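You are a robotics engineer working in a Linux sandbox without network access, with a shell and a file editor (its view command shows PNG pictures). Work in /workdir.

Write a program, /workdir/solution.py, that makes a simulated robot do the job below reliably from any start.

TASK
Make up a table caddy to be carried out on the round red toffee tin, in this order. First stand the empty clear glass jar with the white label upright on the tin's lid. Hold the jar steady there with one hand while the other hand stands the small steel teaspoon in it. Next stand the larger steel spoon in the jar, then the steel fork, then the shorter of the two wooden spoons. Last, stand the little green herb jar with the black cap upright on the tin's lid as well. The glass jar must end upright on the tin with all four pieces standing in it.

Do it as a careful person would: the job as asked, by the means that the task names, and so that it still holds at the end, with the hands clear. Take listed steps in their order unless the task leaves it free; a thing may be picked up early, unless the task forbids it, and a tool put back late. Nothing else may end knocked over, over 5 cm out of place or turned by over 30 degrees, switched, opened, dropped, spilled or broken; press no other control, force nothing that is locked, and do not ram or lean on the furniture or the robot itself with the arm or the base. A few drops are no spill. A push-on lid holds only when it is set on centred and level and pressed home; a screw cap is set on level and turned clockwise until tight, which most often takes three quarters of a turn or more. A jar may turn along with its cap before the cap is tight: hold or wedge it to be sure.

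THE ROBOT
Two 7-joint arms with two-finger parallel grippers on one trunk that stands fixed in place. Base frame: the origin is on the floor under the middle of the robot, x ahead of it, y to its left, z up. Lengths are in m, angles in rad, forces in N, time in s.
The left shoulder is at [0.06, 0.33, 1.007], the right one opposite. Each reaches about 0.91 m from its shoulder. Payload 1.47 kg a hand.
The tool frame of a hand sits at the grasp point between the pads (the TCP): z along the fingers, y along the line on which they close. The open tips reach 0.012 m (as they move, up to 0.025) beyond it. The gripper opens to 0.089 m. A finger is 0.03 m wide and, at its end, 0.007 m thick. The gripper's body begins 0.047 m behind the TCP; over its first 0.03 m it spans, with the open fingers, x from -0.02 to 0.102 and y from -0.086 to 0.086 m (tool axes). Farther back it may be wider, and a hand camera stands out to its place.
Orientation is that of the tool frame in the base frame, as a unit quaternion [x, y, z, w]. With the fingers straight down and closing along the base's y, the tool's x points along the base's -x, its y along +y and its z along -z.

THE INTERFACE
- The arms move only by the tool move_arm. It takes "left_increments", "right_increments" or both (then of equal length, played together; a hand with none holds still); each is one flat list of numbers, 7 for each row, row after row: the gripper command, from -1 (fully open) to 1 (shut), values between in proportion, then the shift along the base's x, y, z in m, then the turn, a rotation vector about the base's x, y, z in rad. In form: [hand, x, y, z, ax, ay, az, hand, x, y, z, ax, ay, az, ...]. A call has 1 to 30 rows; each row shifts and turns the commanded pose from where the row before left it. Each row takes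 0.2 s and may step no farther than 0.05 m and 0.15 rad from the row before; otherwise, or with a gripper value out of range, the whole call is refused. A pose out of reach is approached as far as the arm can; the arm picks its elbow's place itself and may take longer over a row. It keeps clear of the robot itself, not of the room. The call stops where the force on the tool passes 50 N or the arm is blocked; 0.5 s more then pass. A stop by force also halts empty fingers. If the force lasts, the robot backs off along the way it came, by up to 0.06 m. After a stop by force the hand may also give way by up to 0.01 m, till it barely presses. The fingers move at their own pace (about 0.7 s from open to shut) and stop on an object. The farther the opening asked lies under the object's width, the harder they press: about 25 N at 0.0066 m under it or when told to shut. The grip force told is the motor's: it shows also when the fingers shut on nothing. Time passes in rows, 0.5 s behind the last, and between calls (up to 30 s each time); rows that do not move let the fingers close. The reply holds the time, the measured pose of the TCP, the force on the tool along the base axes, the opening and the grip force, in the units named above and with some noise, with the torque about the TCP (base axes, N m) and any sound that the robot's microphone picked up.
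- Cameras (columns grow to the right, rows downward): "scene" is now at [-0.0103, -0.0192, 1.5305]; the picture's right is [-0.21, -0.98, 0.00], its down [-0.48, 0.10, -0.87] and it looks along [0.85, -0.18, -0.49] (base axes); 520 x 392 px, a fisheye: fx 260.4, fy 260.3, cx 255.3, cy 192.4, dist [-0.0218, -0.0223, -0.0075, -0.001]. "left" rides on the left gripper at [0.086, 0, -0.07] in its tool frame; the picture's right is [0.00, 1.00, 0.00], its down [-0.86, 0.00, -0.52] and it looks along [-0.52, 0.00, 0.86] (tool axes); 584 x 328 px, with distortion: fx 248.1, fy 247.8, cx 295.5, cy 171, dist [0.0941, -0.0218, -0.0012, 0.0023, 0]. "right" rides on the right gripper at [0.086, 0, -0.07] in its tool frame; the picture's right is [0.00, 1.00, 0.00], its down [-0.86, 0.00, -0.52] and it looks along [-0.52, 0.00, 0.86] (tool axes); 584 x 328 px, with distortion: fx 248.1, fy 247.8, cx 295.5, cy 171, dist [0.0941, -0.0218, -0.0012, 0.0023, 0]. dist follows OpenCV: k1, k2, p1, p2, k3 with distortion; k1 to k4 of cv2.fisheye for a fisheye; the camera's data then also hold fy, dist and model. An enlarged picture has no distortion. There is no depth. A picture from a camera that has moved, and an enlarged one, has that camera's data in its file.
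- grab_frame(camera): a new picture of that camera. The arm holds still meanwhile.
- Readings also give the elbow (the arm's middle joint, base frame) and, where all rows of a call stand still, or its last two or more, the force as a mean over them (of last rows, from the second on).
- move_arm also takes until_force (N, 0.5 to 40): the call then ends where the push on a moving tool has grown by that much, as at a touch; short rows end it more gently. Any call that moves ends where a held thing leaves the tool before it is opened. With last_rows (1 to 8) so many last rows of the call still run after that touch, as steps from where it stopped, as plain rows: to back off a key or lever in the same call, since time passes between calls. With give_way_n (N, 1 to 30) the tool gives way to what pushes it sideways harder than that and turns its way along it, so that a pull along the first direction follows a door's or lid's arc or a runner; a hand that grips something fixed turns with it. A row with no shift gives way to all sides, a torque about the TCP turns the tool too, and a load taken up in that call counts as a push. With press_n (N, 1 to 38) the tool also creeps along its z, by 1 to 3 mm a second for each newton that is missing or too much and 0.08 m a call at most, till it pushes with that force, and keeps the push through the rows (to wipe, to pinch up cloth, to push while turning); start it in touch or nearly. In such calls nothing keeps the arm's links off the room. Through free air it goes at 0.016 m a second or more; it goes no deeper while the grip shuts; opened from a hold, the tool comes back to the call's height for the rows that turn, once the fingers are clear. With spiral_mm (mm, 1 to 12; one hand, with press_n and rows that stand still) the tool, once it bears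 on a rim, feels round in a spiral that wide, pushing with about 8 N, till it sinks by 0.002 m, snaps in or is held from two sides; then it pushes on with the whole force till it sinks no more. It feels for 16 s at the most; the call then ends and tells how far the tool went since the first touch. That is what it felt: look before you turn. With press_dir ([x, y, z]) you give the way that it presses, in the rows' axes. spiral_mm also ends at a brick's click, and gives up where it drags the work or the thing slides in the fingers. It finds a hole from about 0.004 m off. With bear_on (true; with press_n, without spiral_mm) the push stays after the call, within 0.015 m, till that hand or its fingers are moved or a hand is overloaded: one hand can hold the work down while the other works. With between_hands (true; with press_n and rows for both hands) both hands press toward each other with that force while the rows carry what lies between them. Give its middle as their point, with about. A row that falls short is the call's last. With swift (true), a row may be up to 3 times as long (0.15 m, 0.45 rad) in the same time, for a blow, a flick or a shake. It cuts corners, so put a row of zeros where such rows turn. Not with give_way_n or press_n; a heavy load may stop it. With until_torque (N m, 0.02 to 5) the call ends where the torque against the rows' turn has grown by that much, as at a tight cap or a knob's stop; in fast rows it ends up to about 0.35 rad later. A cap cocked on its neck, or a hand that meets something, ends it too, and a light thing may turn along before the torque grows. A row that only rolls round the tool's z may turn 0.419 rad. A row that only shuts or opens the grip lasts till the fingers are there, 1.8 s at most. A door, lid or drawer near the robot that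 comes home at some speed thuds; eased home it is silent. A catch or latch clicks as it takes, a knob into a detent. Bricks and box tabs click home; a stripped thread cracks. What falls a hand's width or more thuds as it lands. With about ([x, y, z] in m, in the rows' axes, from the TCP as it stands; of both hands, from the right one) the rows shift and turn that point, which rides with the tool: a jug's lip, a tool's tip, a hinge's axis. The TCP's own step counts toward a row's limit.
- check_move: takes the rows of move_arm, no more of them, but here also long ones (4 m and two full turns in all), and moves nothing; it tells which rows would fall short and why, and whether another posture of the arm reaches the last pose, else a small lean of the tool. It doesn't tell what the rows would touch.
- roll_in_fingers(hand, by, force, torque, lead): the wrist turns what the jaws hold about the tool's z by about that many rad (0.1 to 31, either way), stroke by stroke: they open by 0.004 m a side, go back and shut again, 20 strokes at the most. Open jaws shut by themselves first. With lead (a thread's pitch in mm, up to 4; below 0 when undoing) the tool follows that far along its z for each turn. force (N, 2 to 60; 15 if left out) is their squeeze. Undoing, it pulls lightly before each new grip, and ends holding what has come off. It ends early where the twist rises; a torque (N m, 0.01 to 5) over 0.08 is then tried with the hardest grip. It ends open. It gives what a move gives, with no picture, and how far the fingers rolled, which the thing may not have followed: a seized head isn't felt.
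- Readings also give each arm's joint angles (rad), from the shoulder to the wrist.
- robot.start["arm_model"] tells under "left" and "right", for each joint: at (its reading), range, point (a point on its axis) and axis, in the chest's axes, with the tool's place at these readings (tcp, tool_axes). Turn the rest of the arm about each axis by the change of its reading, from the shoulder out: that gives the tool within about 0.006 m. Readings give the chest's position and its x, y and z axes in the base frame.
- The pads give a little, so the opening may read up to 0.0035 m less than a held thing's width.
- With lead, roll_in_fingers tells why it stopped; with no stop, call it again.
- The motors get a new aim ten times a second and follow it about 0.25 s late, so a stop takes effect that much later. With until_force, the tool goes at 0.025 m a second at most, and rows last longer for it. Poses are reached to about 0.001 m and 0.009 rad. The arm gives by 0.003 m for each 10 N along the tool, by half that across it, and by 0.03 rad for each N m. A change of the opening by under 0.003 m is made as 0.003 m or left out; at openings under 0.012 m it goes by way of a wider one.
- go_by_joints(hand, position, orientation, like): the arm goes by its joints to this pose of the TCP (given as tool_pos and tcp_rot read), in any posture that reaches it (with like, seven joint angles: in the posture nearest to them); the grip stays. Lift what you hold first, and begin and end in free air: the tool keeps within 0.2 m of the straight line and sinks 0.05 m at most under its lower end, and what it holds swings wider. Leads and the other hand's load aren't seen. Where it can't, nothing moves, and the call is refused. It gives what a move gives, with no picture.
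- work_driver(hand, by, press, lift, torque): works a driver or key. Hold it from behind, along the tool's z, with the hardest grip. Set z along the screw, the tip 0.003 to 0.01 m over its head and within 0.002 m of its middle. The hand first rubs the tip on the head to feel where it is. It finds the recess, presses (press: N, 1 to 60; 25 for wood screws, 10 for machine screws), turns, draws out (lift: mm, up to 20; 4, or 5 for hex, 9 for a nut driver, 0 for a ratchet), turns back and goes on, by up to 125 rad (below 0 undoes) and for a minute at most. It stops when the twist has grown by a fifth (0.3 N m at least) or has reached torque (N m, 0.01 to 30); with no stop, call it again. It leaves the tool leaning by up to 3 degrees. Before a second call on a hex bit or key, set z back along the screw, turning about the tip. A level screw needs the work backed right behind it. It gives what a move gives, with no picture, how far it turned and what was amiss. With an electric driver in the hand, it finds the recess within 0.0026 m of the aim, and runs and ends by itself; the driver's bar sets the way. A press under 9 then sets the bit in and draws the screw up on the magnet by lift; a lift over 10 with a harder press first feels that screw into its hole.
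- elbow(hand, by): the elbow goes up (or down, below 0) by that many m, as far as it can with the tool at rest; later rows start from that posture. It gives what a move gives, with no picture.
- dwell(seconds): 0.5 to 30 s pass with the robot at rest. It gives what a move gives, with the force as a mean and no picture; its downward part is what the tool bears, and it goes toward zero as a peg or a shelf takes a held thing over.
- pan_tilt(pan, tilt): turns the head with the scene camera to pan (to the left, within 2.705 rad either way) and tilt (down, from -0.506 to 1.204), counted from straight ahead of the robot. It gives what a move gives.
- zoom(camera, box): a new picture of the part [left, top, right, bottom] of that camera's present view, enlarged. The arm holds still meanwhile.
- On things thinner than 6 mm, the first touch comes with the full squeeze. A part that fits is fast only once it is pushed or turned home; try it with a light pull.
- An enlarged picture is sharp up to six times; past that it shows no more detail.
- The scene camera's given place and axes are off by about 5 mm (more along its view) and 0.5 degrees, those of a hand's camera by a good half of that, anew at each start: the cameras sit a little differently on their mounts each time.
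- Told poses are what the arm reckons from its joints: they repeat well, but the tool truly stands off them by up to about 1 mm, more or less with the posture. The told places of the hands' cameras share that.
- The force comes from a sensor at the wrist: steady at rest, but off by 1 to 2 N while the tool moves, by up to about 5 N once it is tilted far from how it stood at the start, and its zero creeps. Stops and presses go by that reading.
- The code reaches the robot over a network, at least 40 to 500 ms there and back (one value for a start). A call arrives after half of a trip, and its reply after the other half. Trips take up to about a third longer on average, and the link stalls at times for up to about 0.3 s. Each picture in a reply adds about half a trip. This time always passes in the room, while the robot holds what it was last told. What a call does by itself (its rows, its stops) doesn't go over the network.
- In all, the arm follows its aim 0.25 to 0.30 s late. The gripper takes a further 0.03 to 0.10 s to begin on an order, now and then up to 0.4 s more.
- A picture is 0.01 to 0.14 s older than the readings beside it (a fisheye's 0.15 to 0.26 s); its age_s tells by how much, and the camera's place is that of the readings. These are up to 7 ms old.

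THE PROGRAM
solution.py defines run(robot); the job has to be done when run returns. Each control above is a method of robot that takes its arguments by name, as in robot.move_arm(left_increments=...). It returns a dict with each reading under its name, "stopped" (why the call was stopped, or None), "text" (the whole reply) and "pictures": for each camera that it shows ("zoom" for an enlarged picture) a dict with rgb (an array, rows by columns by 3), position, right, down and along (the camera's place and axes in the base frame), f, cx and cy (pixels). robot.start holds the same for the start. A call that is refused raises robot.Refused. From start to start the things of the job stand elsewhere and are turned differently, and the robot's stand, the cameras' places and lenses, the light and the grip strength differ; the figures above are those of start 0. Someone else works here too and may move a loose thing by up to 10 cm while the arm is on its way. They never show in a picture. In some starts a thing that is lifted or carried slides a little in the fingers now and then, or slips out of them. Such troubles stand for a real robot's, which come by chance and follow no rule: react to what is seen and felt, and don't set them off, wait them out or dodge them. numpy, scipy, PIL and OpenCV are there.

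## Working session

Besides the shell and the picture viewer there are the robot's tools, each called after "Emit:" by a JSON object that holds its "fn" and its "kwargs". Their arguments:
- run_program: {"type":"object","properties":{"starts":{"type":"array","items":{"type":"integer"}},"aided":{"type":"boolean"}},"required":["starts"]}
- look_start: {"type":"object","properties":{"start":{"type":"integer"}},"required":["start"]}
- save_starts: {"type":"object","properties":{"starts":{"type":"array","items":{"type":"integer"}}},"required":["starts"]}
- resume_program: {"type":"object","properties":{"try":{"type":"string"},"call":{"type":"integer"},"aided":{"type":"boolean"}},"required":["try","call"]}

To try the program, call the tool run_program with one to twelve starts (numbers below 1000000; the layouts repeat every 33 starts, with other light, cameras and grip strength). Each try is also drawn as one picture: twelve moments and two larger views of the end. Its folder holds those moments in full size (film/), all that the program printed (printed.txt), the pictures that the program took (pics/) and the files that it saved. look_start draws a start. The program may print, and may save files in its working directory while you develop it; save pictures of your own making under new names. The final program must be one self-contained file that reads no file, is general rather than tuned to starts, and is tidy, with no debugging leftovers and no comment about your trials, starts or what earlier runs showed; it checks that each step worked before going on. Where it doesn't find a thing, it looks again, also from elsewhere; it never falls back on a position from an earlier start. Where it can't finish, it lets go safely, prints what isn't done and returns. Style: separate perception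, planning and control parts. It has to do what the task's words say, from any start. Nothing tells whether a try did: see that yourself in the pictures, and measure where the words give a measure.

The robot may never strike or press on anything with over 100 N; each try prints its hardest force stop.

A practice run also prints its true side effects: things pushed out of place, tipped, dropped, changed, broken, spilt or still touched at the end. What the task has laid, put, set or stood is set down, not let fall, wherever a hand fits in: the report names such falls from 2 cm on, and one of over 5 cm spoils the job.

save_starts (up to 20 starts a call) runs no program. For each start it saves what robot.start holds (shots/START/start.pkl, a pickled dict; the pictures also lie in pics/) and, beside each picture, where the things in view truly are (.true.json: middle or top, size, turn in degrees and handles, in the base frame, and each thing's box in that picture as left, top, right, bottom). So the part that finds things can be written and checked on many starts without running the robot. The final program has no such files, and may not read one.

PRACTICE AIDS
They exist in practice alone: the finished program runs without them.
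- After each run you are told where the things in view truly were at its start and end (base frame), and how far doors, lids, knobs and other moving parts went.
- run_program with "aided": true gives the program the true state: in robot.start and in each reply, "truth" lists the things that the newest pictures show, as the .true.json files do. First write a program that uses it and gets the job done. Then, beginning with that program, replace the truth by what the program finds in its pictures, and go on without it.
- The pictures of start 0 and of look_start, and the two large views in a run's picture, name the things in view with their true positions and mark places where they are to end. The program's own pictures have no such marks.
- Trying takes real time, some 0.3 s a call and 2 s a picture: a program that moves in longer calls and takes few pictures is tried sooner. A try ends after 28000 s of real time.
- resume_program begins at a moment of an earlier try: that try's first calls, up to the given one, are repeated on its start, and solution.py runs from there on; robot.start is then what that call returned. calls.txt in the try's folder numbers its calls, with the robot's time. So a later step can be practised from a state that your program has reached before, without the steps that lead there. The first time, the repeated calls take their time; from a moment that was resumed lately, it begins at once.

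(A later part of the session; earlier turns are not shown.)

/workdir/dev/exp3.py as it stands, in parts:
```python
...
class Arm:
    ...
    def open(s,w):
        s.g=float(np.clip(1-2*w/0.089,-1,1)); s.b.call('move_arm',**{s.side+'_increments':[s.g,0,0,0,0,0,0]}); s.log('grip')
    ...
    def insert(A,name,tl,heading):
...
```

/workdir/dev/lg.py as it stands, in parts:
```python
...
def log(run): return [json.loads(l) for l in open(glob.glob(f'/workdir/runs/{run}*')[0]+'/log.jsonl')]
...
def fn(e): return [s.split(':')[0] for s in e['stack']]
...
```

```bash
cd /workdir/dev; cat > /tmp/pin2.py <<'E'
import sys; sys.path.insert(0,'/workdir/dev')
import lg,numpy as np,glob,json,pickle
from scipy.spatial.transform import Rotation as R
LEN={'teaspoon':0.14,'spoon':0.189,'fork':0.195,'short wooden spoon':0.246}
rows=[]
for f in sorted(glob.glob('/workdir/runs/0*/log.jsonl')):
    run=f.split('/')[-2]
    if int(run[:3])<8: continue
    L=[json.loads(l) for l in open(f)]; T={}
    for i,d in enumerate(L):
        for t in d.get('truth',[]):
            if t['name'] in LEN and 'centre' in t: T[t['name']]=t
        st=lg.fn(d)
        if 'take' in st and ('pinch_piece' in st or 'pick_up_piece' in st) and 'take' not in lg.fn(L[i-1]):
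            h='left' if 'left_increments' in d['args'] else 'right'; p=L[i-1]
            if h+'_tool_pos' not in p: continue
            M=R.from_quat(p[h+'_tcp_rot']).as_matrix(); tip=np.array(p[h+'_tool_pos'])+0.025*M[:,2]
            az=np.arctan2(M[0,1],-M[1,1]); l=np.arctan2(M[:2,2]@[np.cos(az),np.sin(az)],-M[2,2])
            c=[(np.linalg.norm(np.subtract(t['centre'],tip)),k) for k,t in T.items() if t['centre'][2]<0.94]
            if not c: continue
            k=min((abs((tip-T[k]['centre'])[:2]@[-np.sin(az),np.cos(az)])+0.1*dd,k) for dd,k in c)[1]; t=T[k]
            y=np.radians(t['yaw']); e=(az-y+np.pi/2)%np.pi-np.pi/2; y=az-e
            dd=(tip-t['centre'])[:2]; along=LEN[k]/2+dd@[np.cos(y),np.sin(y)]; side=dd@[-np.sin(y),np.cos(y)]
            nxt=[x for x in L[i+1:i+8] if 'left the tool' in (x.get('stopped') or '')]
            rows.append((k,run,d['n'],along*1e3,side*1e3,np.degrees(e),np.degrees(l),p[h+'_tool_pos'][2],p[h+'_force'][2],d[h+'_finger_gap']*1e3,(d[h+'_tool_pos'][2]-p[h+'_tool_pos'][2])*1e3,d[h+'_force'][2],'take' in lg.fn(L[i+1]) if i+1<len(L) else None,bool(nxt)))
pickle.dump(rows,open('/tmp/pinches.pkl','wb'))
for k in LEN:
    r=[x for x in rows if x[0]==k]; print(k,len(r),'rejected',sum(bool(x[12]) for x in r),'lost',sum(x[13] for x in r))
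for x in sorted([x for x in rows if x[0]=='teaspoon'],key=lambda x:x[3]): print('%s %d al%.0f sd%.1f e%.0f l%.0f z%.4f F%.1f | g%.1f up%.1f F%.1f %s %s'%(x[1][:3]+'_'+x[1][9:],*x[2:12],'REJ' if x[12] else '','LOST' if x[13] else ''))
E
python3 /tmp/pin2.py
```

```text
teaspoon 102 rejected 19 lost 23
spoon 64 rejected 2 lost 5
fork 70 rejected 1 lost 5
short wooden spoon 59 rejected 4 lost 0
023_169 90 al110 sd0.2 e0 l18 z0.9381 F0.6 | g7.9 up0.1 F0.2  
023_174 109 al111 sd-1.9 e-0 l-11 z0.9388 F0.9 | g9.2 up0.3 F0.6  LOST
024_207 141 al111 sd-1.3 e-5 l9 z0.9368 F0.5 | g7.6 up2.3 F3.7  
021_157 77 al113 sd0.8 e-0 l-0 z0.9351 F1.1 | g9.1 up0.1 F0.4  
023_174 169 al113 sd0.6 e-0 l-12 z0.9371 F0.6 | g9.2 up0.2 F0.5  
023_166 76 al114 sd1.4 e2 l0 z0.9352 F0.8 | g8.8 up0.7 F1.9  
019_132 74 al114 sd-0.4 e-0 l0 z0.9355 F0.8 | g8.8 up0.1 F1.8  
015_11 133 al114 sd-0.4 e-5 l8 z0.9374 F0.0 | g8.1 up0.8 F2.5  
025_240 159 al114 sd-0.0 e1 l17 z0.9393 F0.8 | g8.1 up0.1 F0.6  
025_230 263 al114 sd-0.5 e-3 l-23 z0.9389 F2.2 | g0.0 up2.2 F5.3 REJ 
019_115 150 al114 sd-1.9 e-2 l-0 z0.9351 F0.9 | g9.2 up0.2 F1.0  
018_100 158 al114 sd-0.7 e-4 l9 z0.9369 F0.2 | g7.9 up0.6 F2.2  
018_100 75 al115 sd-0.1 e-2 l17 z0.9385 F0.1 | g7.9 up0.1 F0.3  
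018_123 58 al115 sd0.2 e2 l0 z0.9354 F1.0 | g8.9 up1.0 F2.2  
019_124 167 al115 sd1.7 e3 l9 z0.9369 F1.3 | g7.9 up1.3 F3.1  
021_148 77 al115 sd1.1 e0 l0 z0.9350 F0.8 | g9.2 up0.0 F-0.4  
018_120 114 al115 sd-1.4 e-1 l0 z0.9345 F0.9 | g8.7 up0.5 F1.6  
025_213 57 al115 sd-0.0 e1 l0 z0.9354 F0.7 | g8.8 up0.8 F2.1  LOST
010_19 86 al115 sd-0.4 e0 l-0 z0.9345 F0.9 | g9.2 up0.2 F0.6  
025_206 77 al115 sd-0.4 e-0 l0 z0.9344 F1.2 | g9.3 up0.0 F0.3  
018_108 88 al115 sd1.0 e-0 l-0 z0.9352 F1.1 | g9.2 up0.3 F1.1  
025_230 198 al115 sd-1.0 e-0 l-11 z0.9377 F1.8 | g9.2 up0.0 F1.3  LOST
018_113 145 al115 sd-0.8 e-1 l8 z0.9376 F0.6 | g8.4 up0.0 F-0.1  LOST
025_213 120 al116 sd1.2 e1 l8 z0.9373 F1.1 | g8.4 up0.0 F0.1  
020_113 105 al116 sd-1.0 e-1 l0 z0.9357 F0.9 | g8.8 up0.4 F1.2  
018_113 177 al116 sd-1.7 e-1 l17 z0.9389 F0.8 | g8.4 up0.0 F-0.2  
025_240 77 al116 sd6.7 e9 l9 z0.9383 F1.0 | g3.2 up2.7 F5.1 REJ 
023_182 77 al116 sd1.0 e-0 l-0 z0.9352 F0.5 | g9.2 up0.2 F0.4  
017_104 150 al116 sd6.4 e9 l8 z0.9369 F0.6 | g4.1 up2.1 F3.4  
020_113 77 al116 sd-0.3 e-1 l-0 z0.9357 F0.4 | g8.8 up0.5 F0.9  LOST
017_108 143 al116 sd-1.8 e-3 l9 z0.9422 F1.4 | g0.0 up0.4 F1.5 REJ 
010_3 47 al116 sd0.4 e-0 l0 z0.9350 F1.0 | g9.1 up0.0 F0.3  
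010_19 66 al116 sd-0.4 e-0 l-0 z0.9347 F0.7 | g8.8 up0.1 F1.2  LOST
019_130 58 al116 sd-0.3 e-0 l-0 z0.9348 F0.9 | g9.2 up0.2 F0.6  
018_113 102 al116 sd0.6 e1 l17 z0.9389 F1.0 | g8.4 up0.2 F0.8  
021_137 170 al117 sd1.1 e-0 l17 z0.9374 F0.7 | g8.4 up0.1 F-0.3  LOST
019_124 74 al117 sd-0.5 e-1 l-0 z0.9350 F0.9 | g8.8 up0.8 F1.8  LOST
023_196 59 al117 sd-1.3 e-0 l-0 z0.9349 F0.7 | g9.2 up0.3 F0.6  
010_11 46 al117 sd-0.3 e-1 l0 z0.9353 F0.4 | g9.2 up0.2 F0.1  LOST
024_200 77 al117 sd0.6 e-0 l0 z0.9347 F0.9 | g9.3 up0.1 F0.4  
025_230 112 al117 sd-4.1 e6 l-11 z0.9375 F1.8 | g0.0 up2.2 F2.6 REJ 
024_207 91 al117 sd-0.9 e-1 l-0 z0.9349 F0.7 | g9.2 up0.4 F1.3  LOST
014_70 133 al117 sd-0.2 e0 l17 z0.9386 F0.6 | g8.3 up0.1 F0.1  
025_250 75 al117 sd-1.0 e-1 l9 z0.9366 F0.8 | g8.4 up0.2 F-0.1  
019_124 104 al117 sd-1.4 e-1 l0 z0.9350 F1.1 | g9.2 up0.2 F1.1  LOST
017_108 72 al117 sd-1.0 e-4 l-0 z0.9402 F1.2 | g0.0 up0.0 F0.7 REJ 
017_104 123 al117 sd-0.2 e-1 l-0 z0.9351 F1.2 | g9.1 up0.2 F0.9  LOST
025_248 76 al117 sd-1.6 e-0 l0 z0.9358 F1.0 | g9.2 up-0.1 F0.5  
023_189 59 al117 sd0.6 e2 l0 z0.9347 F1.1 | g8.8 up1.1 F2.3  
021_163 59 al117 sd1.5 e1 l-0 z0.9350 F0.9 | g8.9 up0.7 F2.0  
017_106 56 al117 sd0.8 e2 l0 z0.9351 F0.8 | g8.8 up1.1 F1.8  
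025_221 103 al117 sd-0.1 e-0 l0 z0.9351 F1.0 | g9.2 up0.1 F0.7  
021_146 121 al118 sd-0.6 e-1 l-0 z0.9351 F1.0 | g9.2 up0.1 F0.6  
012_3 97 al118 sd-0.4 e-1 l0 z0.9347 F0.6 | g8.7 up0.7 F1.7  LOST
017_101 73 al118 sd-5.1 e-8 l8 z0.9370 F0.6 | g3.6 up2.1 F4.2  
021_133 77 al118 sd-0.9 e-1 l8 z0.9372 F0.8 | g8.4 up0.1 F0.3  
023_191 75 al118 sd0.7 e1 l-0 z0.9349 F0.5 | g9.0 up1.0 F1.8  
023_174 76 al118 sd1.3 e-1 l0 z0.9345 F0.5 | g9.2 up0.3 F0.7  LOST
023_187 60 al118 sd1.0 e1 l-0 z0.9353 F0.6 | g9.2 up0.2 F0.6  
025_240 112 al118 sd5.1 e7 l8 z0.9381 F0.6 | g3.5 up2.4 F3.8 REJ 
025_221 75 al118 sd-0.4 e-1 l0 z0.9351 F1.0 | g9.2 up0.2 F0.6  LOST
021_137 198 al118 sd0.4 e-0 l17 z0.9376 F0.7 | g8.4 up0.0 F0.1  
023_176 79 al118 sd-0.8 e-1 l-0 z0.9338 F0.5 | g9.2 up0.3 F0.5  
019_113 75 al118 sd-1.4 e-1 l-0 z0.9357 F0.8 | g9.2 up0.4 F1.4  LOST
025_230 310 al118 sd-6.3 e-5 l-0 z0.9353 F1.2 | g3.9 up3.9 F6.4 REJ 
015_13 123 al118 sd5.9 e5 l0 z0.9353 F0.8 | g4.0 up3.7 F5.8  
017_107 73 al118 sd-4.1 e-6 l9 z0.9370 F0.9 | g3.6 up1.9 F5.2  
018_121 58 al119 sd0.2 e1 l-0 z0.9353 F0.7 | g9.2 up0.1 F0.3  
025_231 76 al119 sd0.4 e-0 l0 z0.9350 F1.0 | g9.2 up0.5 F1.1  
017_108 114 al119 sd8.5 e3 l0 z0.9403 F0.5 | g0.0 up-0.1 F0.3 REJ 
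023_180 58 al119 sd-0.1 e-0 l0 z0.9349 F0.4 | g9.2 up0.3 F0.5  
025_213 85 al119 sd5.0 e4 l-0 z0.9356 F0.7 | g4.0 up3.6 F5.4 REJ 
024_203 77 al119 sd-1.9 e-4 l9 z0.9371 F0.1 | g7.9 up1.1 F2.1  
025_219 109 al119 sd-0.7 e-0 l-0 z0.9350 F0.8 | g9.2 up0.4 F1.1  
018_113 74 al119 sd-0.9 e-1 l0 z0.9357 F1.0 | g8.8 up0.6 F1.5  LOST
018_113 219 al119 sd-0.9 e-1 l17 z0.9387 F0.4 | g8.4 up0.4 F0.8  
024_212 76 al119 sd0.5 e1 l0 z0.9354 F0.8 | g9.2 up0.2 F0.7  
016_72 73 al120 sd-0.5 e-0 l0 z0.9351 F0.9 | g9.2 up0.2 F0.4  LOST
021_146 93 al120 sd-0.8 e-1 l0 z0.9350 F0.9 | g8.8 up0.6 F1.7  LOST
016_19 162 al120 sd1.1 e4 l9 z0.9363 F0.5 | g8.0 up1.6 F2.5  
018_117 59 al121 sd1.9 e1 l-0 z0.9336 F0.8 | g8.7 up0.7 F2.4  
016_19 74 al121 sd-2.8 e-4 l9 z0.9365 F0.7 | g8.4 up0.9 F2.6  LOST
015_19 99 al121 sd-2.0 e-4 l9 z0.9365 F1.1 | g8.0 up1.2 F2.7  
016_19 133 al121 sd0.9 e2 l0 z0.9348 F1.1 | g8.8 up1.0 F2.7  LOST
015_19 72 al121 sd-0.1 e2 l8 z0.9364 F0.9 | g8.4 up0.3 F0.7  LOST
017_108 201 al122 sd3.5 e-3 l0 z0.9402 F1.4 | g0.0 up0.0 F0.2 REJ 
025_214 108 al122 sd-2.7 e-7 l0 z0.9342 F1.0 | g7.6 up2.5 F4.1  
020_126 91 al122 sd0.3 e1 l-0 z0.9349 F1.1 | g8.9 up1.1 F2.7  
021_141 187 al122 sd0.6 e1 l-23 z0.9388 F1.6 | g9.2 up0.1 F1.0  
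016_3 73 al122 sd0.0 e-0 l-0 z0.9348 F0.8 | g9.1 up0.1 F0.4  
025_230 227 al124 sd4.4 e1 l0 z0.9354 F1.0 | g3.7 up-0.2 F0.1 REJ 
019_124 137 al125 sd-2.3 e-4 l0 z0.9349 F1.0 | g8.4 up2.3 F4.3  LOST
025_230 407 al125 sd-5.9 e-5 l0 z0.9353 F1.1 | g3.7 up6.6 F8.9 REJ 
025_230 358 al126 sd-4.8 e19 l-12 z0.9378 F1.9 | g0.0 up1.1 F4.1 REJ 
021_154 59 al127 sd1.5 e2 l0 z0.9355 F1.3 | g8.4 up1.4 F2.5  
019_126 91 al127 sd1.4 e2 l0 z0.9351 F1.3 | g8.9 up0.9 F2.7  
021_141 152 al130 sd1.3 e-7 l-23 z0.9387 F1.0 | g0.0 up0.2 F1.0 REJ 
025_230 149 al131 sd-6.3 e-3 l0 z0.9354 F1.0 | g2.8 up6.2 F8.8 REJ 
012_3 70 al192 sd-18.8 e-2 l17 z0.9382 F0.3 | g0.0 up-0.1 F-0.4 REJ 
017_108 172 al209 sd-20.9 e-13 l9 z0.9421 F1.0 | g0.0 up-0.1 F0.4 REJ 
017_108 257 al213 sd-21.2 e-14 l17 z0.9435 F1.1 | g0.0 up-0.2 F0.2 REJ 
017_108 230 al216 sd-23.7 e-13 l8 z0.9420 F1.2 | g0.0 up-0.2 F0.2 REJ 
```

```bash
cd /workdir; cat src/b_see.py
```

```text
# ======================================================================================
# Perception: pictures and their layers
# ======================================================================================


def smooth(image, sigma):
    return cv2.GaussianBlur(image, (0, 0), sigma)


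def ramp(values, low, high):
    return np.clip((values - low) / (high - low), 0.0, 1.0)


class View:
    """An enlarged, and so undistorted, picture with its camera."""

    def __init__(self, picture):
        self.place = np.array(picture["position"], float)
        self.axes = Rotation.from_matrix([picture["right"], picture["down"], picture["along"]]).as_matrix()
        self.focal, self.centre = picture["f"], np.array([picture["cx"], picture["cy"]], np.float32)
        self.scale = self.focal / (self.place[2] - WORKTOP)       # about so many pixels to a metre
        self.rgb = np.ascontiguousarray(picture["rgb"], np.uint8)
        self.colour = np.log(smooth(self.rgb.astype(np.float32), 0.7) + 8)
        pixels = self.colour[::4, ::4].reshape(-1, 3)
        lit = pixels[pixels.mean(1) > np.median(pixels.mean(1))]
        self.white = np.median(lit[np.ptp(lit, axis=1) <= np.median(np.ptp(lit, axis=1))], axis=0)
        self.colour -= self.white
        self.box = self.earlier = None      # of a view from the head: its part of the whole, and one to compare with
        self.visible = np.ones(self.rgb.shape[:2], np.float32)
        self.drawings, self.layers = {}, {}

    def to_camera(self, points):
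        return ((points - self.place) @ self.axes.T).astype(np.float32)

    def project(self, points):
        seen = self.to_camera(points)
        return seen[..., :2] * (self.focal / np.maximum(seen[..., 2:], 0.01)) + self.centre

    def shows(self, point, margin=0.0):
        half = np.array(self.visible.shape[::-1]) / 2
        return bool(np.all(np.abs(self.project(point) - half) < half + margin * self.scale))

    def without(self, *hulls, margin=0.002):
        """The same view, with what lies within the outline of each set of points left out of account."""
        view = copy(self)
        view.visible, view.layers = self.visible.copy(), {}
        for hull in hulls:
            if self.to_camera(hull)[:, 2].min() > 0.01:
                outline = cv2.convexHull(np.round(self.project(hull)).astype(np.int32))
                cv2.fillConvexPoly(view.visible, outline, 0.0)
                cv2.polylines(view.visible, [outline], True, 0.0, max(5, int(2 * margin * self.scale)))
        return view

    def against(self, earlier):
        """The same view, to be compared with another earlier one."""
        view = copy(self)
        view.earlier, view.drawings, view.layers = earlier, {}, {}
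        return view

    def drawn(self, draw):
        """What a function draws from the picture."""
        if draw not in self.drawings:
            self.drawings[draw] = draw(self)
        return self.drawings[draw]

    def layer(self, draw, blur):
        """The same where it is visible, blurred by a length, with the visibility as a last channel."""
        if (draw, blur) not in self.layers:
            layer = np.dstack([self.drawn(draw), np.ones_like(self.visible)]).astype(np.float32)
            self.layers[draw, blur] = smooth(layer * self.visible[..., None], max(blur * self.scale, 0.3))
        return self.layers[draw, blur]


def structure(view):
    """The direction of edges as a doubled angle, in which a step up counts like a step down, and their strength."""
    across, down = (cv2.Scharr(view.colour, -1, *order) / 32 for order in ((1, 0), (0, 1)))
    parts = down ** 2 - across ** 2, -2 * across * down, down ** 2 + across ** 2
    return smooth(np.dstack([part.mean(2) for part in parts]), 0.8)


def edges(view, least=0.06):
    tensor = view.drawn(structure)
    return tensor[..., :2] / (tensor[..., 2:] + least ** 2)


def faint_edges(view):
    return edges(view, 0.025)


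def busy(view):
    strength = view.drawn(structure)[..., 2]
    return strength / (strength + 0.1 ** 2)


def red(view):
    r, g, b = cv2.split(view.colour)
    return ramp(r - np.maximum(g, b), 0.1, 1.0) * ramp(g - b, 0.6, 0.3)


def green(view):
    r, g, b = cv2.split(view.colour)
    return ramp(g - b, 0.15, 0.45) * ramp(g - r, -0.2, -0.05)


def tan(view):
    r, g, b = cv2.split(view.colour)
    return ramp(r - b, 0.15, 0.45) * ramp(r - g, 0.6, 0.45) * ramp(r - g, 0.02, 0.1)


def coloured(view):
    return ramp(np.ptp(view.colour, axis=2), 0.15, 0.45)


def brightness(view):
    return view.colour.mean(2)


def dark(view):
    return ramp(view.colour.max(2), -0.4, -0.9)


def tinted(view):
    """Glass gives what lies behind it a slight cast of green."""
    tint = smooth(view.colour @ np.float32([-0.35, 1.0, -0.65]), 1.5)
    return ramp(tint, -0.03, 0.07) * (1 - view.drawn(coloured))


def broadly(view, image):
    """A picture of bytes without what is narrower than two fingers."""
    return cv2.medianBlur(image, min(int(0.03 * view.scale), 60) * 2 + 1).astype(np.float32)


def odd(view):
    """How far a pixel's colour is from that of the surface round it."""
    change = view.colour + view.white - np.log(broadly(view, view.rgb) + 8)
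    return ramp(np.abs(change).max(2) + np.ptp(change, axis=2), 0.12, 0.6)


def off_worktop(view):
    """The worktop is light and grey, unlike the hob and what stands at the back."""
    unlike = np.maximum(ramp(np.ptp(view.colour, axis=2), 0.2, 0.4), ramp(view.drawn(brightness), -0.75, -1.1))
    return broadly(view, np.uint8(255 * unlike)) / 255


def changed(view):
    """Where the picture differs from the earlier one by more than grain and soft shadows."""
    now, then = (np.log(smooth(each.rgb.astype(np.float32), 1.0) + 25) for each in (view, view.earlier))
    change = now - then
    change -= np.median(change[::4, ::4], axis=(0, 1))
    return ramp(np.abs(change).max(2), 0.06, 0.2)


def cluttered(view):
    """Where there is something other than worktop, and has been from the start."""
    return view.drawn(off_worktop) * ramp(smooth(view.drawn(changed), 0.004 * view.scale), 0.25, 0.1)


def in_sight(view):
    return np.ones_like(view.visible)


# ======================================================================================
# Perception: how the things look
# ======================================================================================


def resampled(line, count, measure=None):
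    """Points at even steps along a line, by its own length or by that of its picture."""
    run = np.r_[0.0, np.cumsum(np.linalg.norm(np.diff(line if measure is None else measure, axis=0), axis=1))]
    return np.column_stack([np.interp(np.linspace(0.0, run[-1], count), run, part) for part in line.T])


def segments(*lines):
    """The steps of lines, each as its two ends."""
    return np.concatenate([np.stack([line[:-1], line[1:]], 1) for line in lines])


@lru_cache(maxsize=None)
def cutlery_parts(kind, count):
    def lines(span, fewer, share=1.0, margin=0.0):
        """A line on either side of the middle, at a share of the half width and a margin beyond that."""
        along = np.linspace(*span, count // fewer)
        half, height = kind.profile(along)
        out = share * half + margin
        return segments(*(np.stack([kind.length / 2 - along, side * out, height], -1) for side in (-1, 1)))

    end = kind.length
    head, handle = ((0.0, kind.neck), (kind.neck, end))[::-1 if kind.wooden else 1]
    return {"handle": lines(handle, 4, 0.4),
            "handle edge": lines(handle, 4),
            "by the handle": lines(handle, 5, 1.0, 0.007),
            "head": lines(head, 5, 0.6),
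            "head edge": lines(head, 4),
            "by the head": lines(head, 5, 1.0, 0.006),
            "neck": lines((kind.neck, kind.neck + 0.035), 10, 0.7),
            "tail": lines((end - 0.04, end - 0.005), 10, 0.7),
            "foot": lines((0.002, 0.016), 10, 0.6),
            "past the foot": lines((-0.03, -0.005), 10, 0.0, 0.003),
            "end": lines((end - 0.016, end - 0.002), 10, 0.6),
            "past the end": lines((end + 0.005, end + 0.03), 10, 0.0, 0.003),
            "body": lines((0.0, end), 4, 0.4),
            "round": lines((0.0, end), 4, 1.0, 0.016)}


@lru_cache(maxsize=None)
def vessel_parts(shape, count):
    def ring(height, share):
        return segments(shape.wall(height, np.linspace(0.0, 2 * np.pi, count)) * [share, share, 1.0])

    return {"rim": ring(shape.height, 0.99), "band": ring(shape.height, 0.9), "band edge": ring(shape.height, 0.79),
            "top": ring(shape.height, 0.66), "foot": ring(0.003, 0.95)}


def parts_of(view, thing, count):
    """The lines, on and round a thing, along which it is looked for, with about so many steps round it."""
    if isinstance(thing, Piece):
        return {name: thing.to_base(part) for name, part in cutlery_parts(thing.kind, count).items()}
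    wall = thing.hull(48)
    pixels = view.project(wall)
    corners = cv2.convexHull(pixels, returnPoints=False)[:, 0]
    corners = np.r_[corners, corners[0]]
    outline = resampled(wall[corners], count, pixels[corners])
    outward = np.cross(np.gradient(outline, axis=0), outline - view.place)
    outward /= np.maximum(np.linalg.norm(outward, axis=1, keepdims=True), 1e-12)
    axis = thing.on_axis(np.linspace(0.05, 0.6, 5) * thing.shape.height)
    beside = np.cross(thing.axes[:, 2], axis[2] - view.place)
    beside *= thing.shape.radius / max(np.linalg.norm(beside), 1e-9)
    return {**{name: thing.to_base(part) for name, part in vessel_parts(thing.shape, count).items()},
            **{name: segments(outline + out * outward)
               for name, out in (("inside", -0.007), ("outline", 0.0), ("just outside", 0.003), ("outside", 0.008))},
            "body": segments(*(axis + share * beside for share in (-0.75, -0.25, 0.25, 0.75)))}


# A cue is a part, a layer, a weight, and the layer's level there that speaks neither for nor against
# the thing. Where it names several parts, the weakest of them counts.
SPOON_CUES = (("handle edge", faint_edges, 5, 0.59), ("head edge", faint_edges, 6, 0.34), ("head", busy, 19, 0.65),
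              ("head edge, neck, tail", faint_edges, 20, 0.29), ("by the handle", odd, -4, 0.12),
              ("by the handle", faint_edges, -10, 0.18), ("past the end", busy, -16, 0.13),
              ("past the foot", busy, -4, 0.13), ("round", busy, -18, 0.13), ("round", faint_edges, -12, 0.06))
CUES = {
    TIN: (("band", red, 12, 0.5), ("top", red, -6, 0.3), ("band edge", edges, 4, 0.3), ("outline", edges, 4, 0.3)),
    GLASS: (("outline", faint_edges, 12, 0.4), ("just outside", faint_edges, -8, 0.1), ("rim", faint_edges, 7, 0.3),
            ("foot", faint_edges, 3, 0.1), ("inside", tinted, 4, 0.5), ("outside", tinted, -4, 0.4)),
    HERB: (("body", green, 8, 0.3), ("outside", green, -10, 0.1), ("top", dark, 4, 0.7), ("top", green, -4, 0.1),
           ("outline", edges, 8, 0.3), ("just outside", edges, -4, 0.1), ("rim", edges, 3, 0.2)),
    SALT: (("body", tan, 8, 0.5), ("outside", tan, -8, 0.2), ("top", tan, -6, 0.2), ("outline", edges, 10, 0.3),
           ("rim", edges, 6, 0.4)),
    TEASPOON: SPOON_CUES,
    SPOON: SPOON_CUES,
    FORK: (("handle edge", faint_edges, 3, 0.7), ("head edge", faint_edges, 12, 0.58), ("tail", odd, 13, 0.84),
           ("head edge, neck, tail", faint_edges, 14, 0.57), ("foot", faint_edges, 7, 0.7),
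           ("end", faint_edges, 6, 0.7), ("by the handle", odd, -7, 0.11), ("by the head", odd, -7, 0.07),
           ("past the end", odd, -10, 0.2), ("past the foot", odd, -9, 0.24), ("round", busy, -6, 0.1)),
    WOODEN_SPOON: (("handle edge", edges, 8, 0.3), ("head edge", edges, 8, 0.3), ("head", tan, 12, 0.5),
                   ("handle", tan, 12, 0.5), ("by the handle", tan, -12, 0.2), ("by the head", tan, -12, 0.2))}
NEWCOMER_CUES = {
    Vessel: (("inside", changed, 9, 0.25), ("just outside", changed, -6, 0.3), ("outside", changed, -3, 0.3)),
    Piece: (("handle", changed, 10, 0.55), ("head", changed, 14, 0.65))}


def cues_for(view, thing):
    """From a hand, which looks down, a lying piece should be in full sight; that says less for one
    that may be anywhere. The head knows the worktop and the bare lid from the start: it sees what
    is new, and where there is no room to lie."""
    cues = CUES[thing.what]
    if view.box is None:
        if isinstance(thing, Vessel):
            return cues
        return cues + (("handle edge, head edge", in_sight, 3 if thing.is_new else 8, 0.0),)
    is_new = bool(thing.spot[2] == LID) or isinstance(thing, Piece) and thing.is_new
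    return cues + NEWCOMER_CUES[type(thing)] * is_new + (("body", cluttered, -25, 0.0),) * thing.fallen


# ======================================================================================
# Perception: finding the things
# ======================================================================================


def sampled(view, layer, points):
    """A layer's values at rows of points."""
    pixels = view.project(points)
    return cv2.remap(view.layer(layer, 0.001), pixels[..., 0], pixels[..., 1], cv2.INTER_LINEAR)[..., 0]


def means_along(view, steps, layer, shifts, blur):
    """A layer's mean along the steps of a line (for edges: of those that run its way), and how much
    of the line is visible, for each shift of it."""
    ends, moves = view.to_camera(steps), (shifts @ view.axes.T).astype(np.float32)
    points = ends.mean(1)
    zoom = np.float32(view.focal) / np.maximum(points[:, 2] + moves[:, 2:], 0.01)
    columns, rows = ((points[:, i] + moves[:, i:i + 1]) * zoom + view.centre[i] for i in (0, 1))
    samples = cv2.remap(view.layer(layer, blur), columns, rows, cv2.INTER_LINEAR)
    factors = np.zeros((*samples.shape[1:], 2), np.float32)
    factors[:, 0, 0] = factors[:, -1, 1] = 1.0
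    if samples.shape[2] == 3:
        run = np.diff(ends[..., :2] / np.maximum(ends[..., 2:], 0.01), axis=1)[:, 0]
        angle = 2 * np.arctan2(run[:, 1], run[:, 0])
        factors[:, 0, 0], factors[:, 1, 0] = np.cos(angle), np.sin(angle)
    return (samples.reshape(len(shifts), -1) @ factors.reshape(-1, 2)).T / len(steps)


def ratings(view, things, shifts, blur, count):
    """How much the picture speaks for each thing at each shift of it. What is hidden counts for nothing."""
    table = np.zeros((len(things), len(shifts)))
    for row, thing in zip(table, things):
        parts = parts_of(view, thing, count)
        for names, layer, weight, level in cues_for(view, thing):
            means = [means_along(view, parts[name], layer, shifts, blur) for name in names.split(", ")]
            row += weight * np.min([mean - level * visible for mean, visible in means], axis=0)
    return table


@lru_cache(maxsize=None)
def level_grid(reach, step):
    offsets = np.arange(-round(reach / step), round(reach / step) + 1) * step
    return np.array([(x, y, 0.0) for x in offsets for y in offsets])


class Fit(NamedTuple):
    rating: float
    thing: object


def best_of(fits):
    return max(fits, key=lambda fit: fit.rating, default=Fit(-np.inf, None))


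def best_in(table, things, shifts):
    which, shift = np.unravel_index(table.argmax(), table.shape)
    return Fit(float(table[which, shift]), shifted(things[which], shifts[shift]))


def refined(view, thing, reach=0.008, turning=True):
    """The best fit near a thing's place and yaw."""
    turns = np.linspace(-1.0, 1.0, 7) if thing.period and turning else np.zeros(1)
    swing = 0.1 if isinstance(thing, Piece) else 0.25
    for step, blur, share in ((0.002, 0.0012, 1.0), (0.001, 0.0006, 0.4), (0.0004, 0.0006, 0.15)):
        turned = [replace(thing, yaw=thing.yaw + turn) for turn in swing * share * turns]
        shifts = level_grid(reach, step)
        fit = best_in(ratings(view, turned, shifts, blur, 120), turned, shifts)
        thing, reach = fit.thing, 2 * step
    return fit


def telling(views, point, margin):
    """The views to judge a place by: the head's, and of the hands' the one from most nearly over it."""
    views = [view for view in views if view.shows(point, margin)]
    from_hands = sorted((view for view in views if view.box is None), key=lambda view: apart(view.place, point))
    return [view for view in views if view.box is not None] + from_hands[:1]


def confirmed(views, thing):
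    """A thing's rating summed over the views, each of which may be off by a little, at its place in the best one."""
    fits = [refined(view, thing) for view in telling(views, thing.spot, 0.05)]
    return Fit(sum(fit.rating for fit in fits), best_of(fits).thing or thing)


def best_around(table, size):
    """For each entry of a table of turns by shifts, the best in a neighbourhood of this size."""
    side = round(table.shape[1] ** 0.5)
    return maximum_filter(table.reshape(-1, side, side), size, mode=("wrap", "nearest", "nearest")).reshape(table.shape)


def peaks(table, things, shifts):
    """The fits of a table of turns by shifts that are better than their neighbours there, best first."""
    which, shift = np.nonzero(table == best_around(table, (3, 5, 5)))
    for i in np.argsort(-table[which, shift])[:60]:
        yield Fit(float(table[which[i], shift[i]]), shifted(things[which[i]], shifts[shift[i]]))


def clashes(thing, others, share=0.15):
    """Whether more than a share of a thing would have to be where another one is."""
    points = thing.inner_points()
    return any(np.mean(clearances(points, other.posts()) < 0.002) > share for other in others)


def sightings(views, example, anchors, others=()):
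    """The best fits of a thing, turned any way, in the squares round the anchors and apart from the others."""
    step, count = (0.1, 12) if isinstance(example, Piece) else (0.26, 6)
    yaws = np.arange(0.0, max(example.period - step / 2, 0.01), step)
    shifts, rough = level_grid(0.06, 0.006), []
    for anchor in anchors:
        things = [replace(example, spot=anchor, yaw=yaw) for yaw in yaws]
        tables = [ratings(view, things, shifts, 0.002, 30) for view in telling(views, anchor, 0.03)]
        if tables:
            table = sum(0.7 * best_around(table, (1, 3, 3)) + 0.3 * table for table in tables)
            possible = (fit for fit in peaks(table, things, shifts) if not clashes(fit.thing, others, 0.25))
            rough += islice(possible, count // 2)
    fits = [confirmed(views, fit.thing) for fit in sorted(rough, key=lambda fit: -fit.rating)[:count]]
    return [fit for fit in fits if not clashes(fit.thing, others)]


def squares(xs, ys):
    return [np.array([x, y, WORKTOP]) for x in xs for y in ys]


FRONT = squares((0.38, 0.5, 0.62), np.arange(-0.36, 0.4, 0.12))
ANYWHERE = squares((0.38, 0.5, 0.62, 0.74), np.arange(-0.48, 0.5, 0.12))
LEAST_RATING = {TIN: 4.0, SALT: 4.2, HERB: 5.5, GLASS: 1.8, TEASPOON: 3.0, SPOON: 8.0, FORK: 6.0, WOODEN_SPOON: 16.0}
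LEAST_IN_ONE_VIEW, LEAST_FROM_ABOVE = 1.0, 3.2


def hulls(things):
    return [part for thing in things for part in thing.convex_parts()]


def level_with(others, spot):
    """What stands lower than a spot neither hides it nor is in the way."""
    return [thing for thing in others if thing.spot[2] >= spot[2]]


def leaving_out(views, others, spot):
    return [view.without(*hulls(level_with(others, spot))) for view in views]


def search(views, example, anchors, others):
    """The fits of a thing in what the others leave of the pictures."""
    return sightings(leaving_out(views, others, anchors[0]), example, anchors, level_with(others, anchors[0]))


def on_lid(others):
    """The square of the tin's lid, if the tin is among these things."""
    return [[at_height(thing.spot, LID)] for thing in others if thing.what is TIN]


def is_clear(fit):
    return fit.thing is not None and fit.rating >= LEAST_RATING[fit.thing.what]


def is_like(thing, other):
    """Whether two sightings are much the same."""
    is_in_line = isinstance(thing, Vessel) or abs(nearest_angle(thing.yaw - other.yaw, 0.0)) < 0.2
    return is_in_line and agree(thing, other, 0.015)


def likeliest(fits, tried):
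    """The best of the fits. Sightings like those that have been tried in vain count for less."""
    def standing(fit):
        return is_clear(fit), fit.rating - 3.0 * sum(is_like(fit.thing, other) for other in tried)

    return max(fits, key=standing, default=best_of([]))


def best_piece(views, kind, last, areas, others, tried):
    """The best fit of a piece in the areas or where it last lay, within the head's field of view."""
    fits = [fit for anchors in areas for fit in search(views, last or Piece(kind, np.zeros(3), 0.0), anchors, others)
            if any(view.box is not None and view.shows(fit.thing.spot, -0.04) for view in views)]
    if last and not clashes(last, level_with(others, last.spot)):
        fits.append(confirmed(leaving_out(views, others, last.spot), replace(last, is_new=False)))
    return likeliest(fits, tried)


def find_pieces(views, last, areas, others, tried):
    """The best fit of each kind of piece. The one that is least open to mistake is taken first and
    left out of the pictures, so that no piece passes for two."""
    def look_for(kind):
        return best_piece(views, kind, last[kind], areas[kind], others + taken, tried)

    found, taken = {}, []
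    fits = {kind: look_for(kind) for kind in areas}
    while fits:
        kind = max(fits, key=lambda kind: (kind.wooden, fits[kind].rating))
        fit = fits.pop(kind)
        if fit.thing and clashes(fit.thing, level_with(taken, fit.thing.spot)):
            fits[kind] = look_for(kind)
        else:
            found[kind] = fit
            taken += [fit.thing] * is_clear(fit)
    return found


def find_rim(view):
    """Where, along most of the worktop's depth, the light worktop gives way to the dark hob."""
    ys = np.arange(-0.37, -0.11, 0.002)
    points = np.reshape(squares(np.arange(0.45, 0.75, 0.005), ys), (-1, len(ys), 3))
    levels = np.median(sampled(view, brightness, points), axis=0)
    steps = np.convolve(levels, np.repeat([1.0, -1.0], 10), "valid")
    return Rim(np.array([0.6, ys[steps.argmax() + 10] - 0.001, WORKTOP]))


def has_moved(view, thing):
    """Whether a vessel, which may be partly hidden, shows more clearly somewhere near than where it was."""
    nearby = best_of(sightings([view], thing, [thing.spot + corner for corner in level_grid(0.06, 0.06)[::2]]))
    return nearby.rating > max(refined(view, thing, 0.004).rating + 0.5, 1.0) and not agree(nearby.thing, thing, 0.008)


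# ======================================================================================
# Perception: a piece in the fingers or in the jar
# ======================================================================================


def change_ratings(view, kind, spines):
    """How well what has changed in the picture matches a piece, for each of some middle lines (foot first)."""
    def level(points):
        return sampled(view, changed, points).mean(1)

    shares = np.linspace(0.03, 0.97, 24)
    knots = np.linspace(0.0, 1.0, spines.shape[1])
    line = np.array([np.interp(shares, knots, row) for row in np.eye(len(knots))]).T @ spines
    upward = (spines[:, -1:] - spines[:, :1]) / kind.length
    aside = unit(np.cross(upward, line - view.place)) * (kind.profile(shares * kind.length)[0][:, None] + 0.007)
    end = upward * np.array([0.003, 0.006, 0.009, 0.012])[:, None]
    return (level(line) - (level(line + aside) + level(line - aside)) / 2
            + 0.3 * (level(spines[:, :1] + end) - level(spines[:, :1] - end)))


def fit_held(view, pose, kind, spine):
    """A held piece's middle line in the tool frame, from the change that it makes in a picture.
    It may have slid along itself, and swung about the pinch."""
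    hand = hand_points(0.01)
    view = view.without(pose.to_base(hand[hand[:, 2] < PALM]))
    pinch = np.array([np.interp(0.0, spine[:, 0], part) for part in spine.T])
    upward = (spine[-1] - spine[0]) / kind.length
    best = np.zeros(2)
    for slide, swing in ((0.08, 1.5), (0.004, 0.05)):
        tries = best + np.array(list(product(np.linspace(-slide, slide, 41), np.linspace(-swing, swing, 101))))
        turns = Rotation.from_rotvec(tries[:, 1:] * [0.0, 1.0, 0.0]).as_matrix()
        spines = pinch + (spine - pinch + tries[:, :1, None] * upward) @ turns.swapaxes(1, 2)
        table = change_ratings(view, kind, pose.to_base(spines))
        choice = np.argmax(table - np.abs(tries) @ [6.0, 0.25])
        best = tries[choice]
    return Fit(float(table[choice]), spines[choice])


def newly_in_jar(view, kind, glass):
    """How much the picture's change looks like a piece that leans from the jar's floor out of its mouth."""
    offsets = level_grid(0.03, 0.006)
    offsets = offsets[np.linalg.norm(offsets, axis=1) < 0.034]
    pairs = np.array(list(product(glass.on_axis(0.005) + offsets, glass.on_axis(GLASS.height) + offsets)))
    feet, mouths = pairs[:, 0], pairs[:, 1]
    return float(change_ratings(view, kind, np.stack([feet, feet + kind.length * unit(mouths - feet)], 1)).max())
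```

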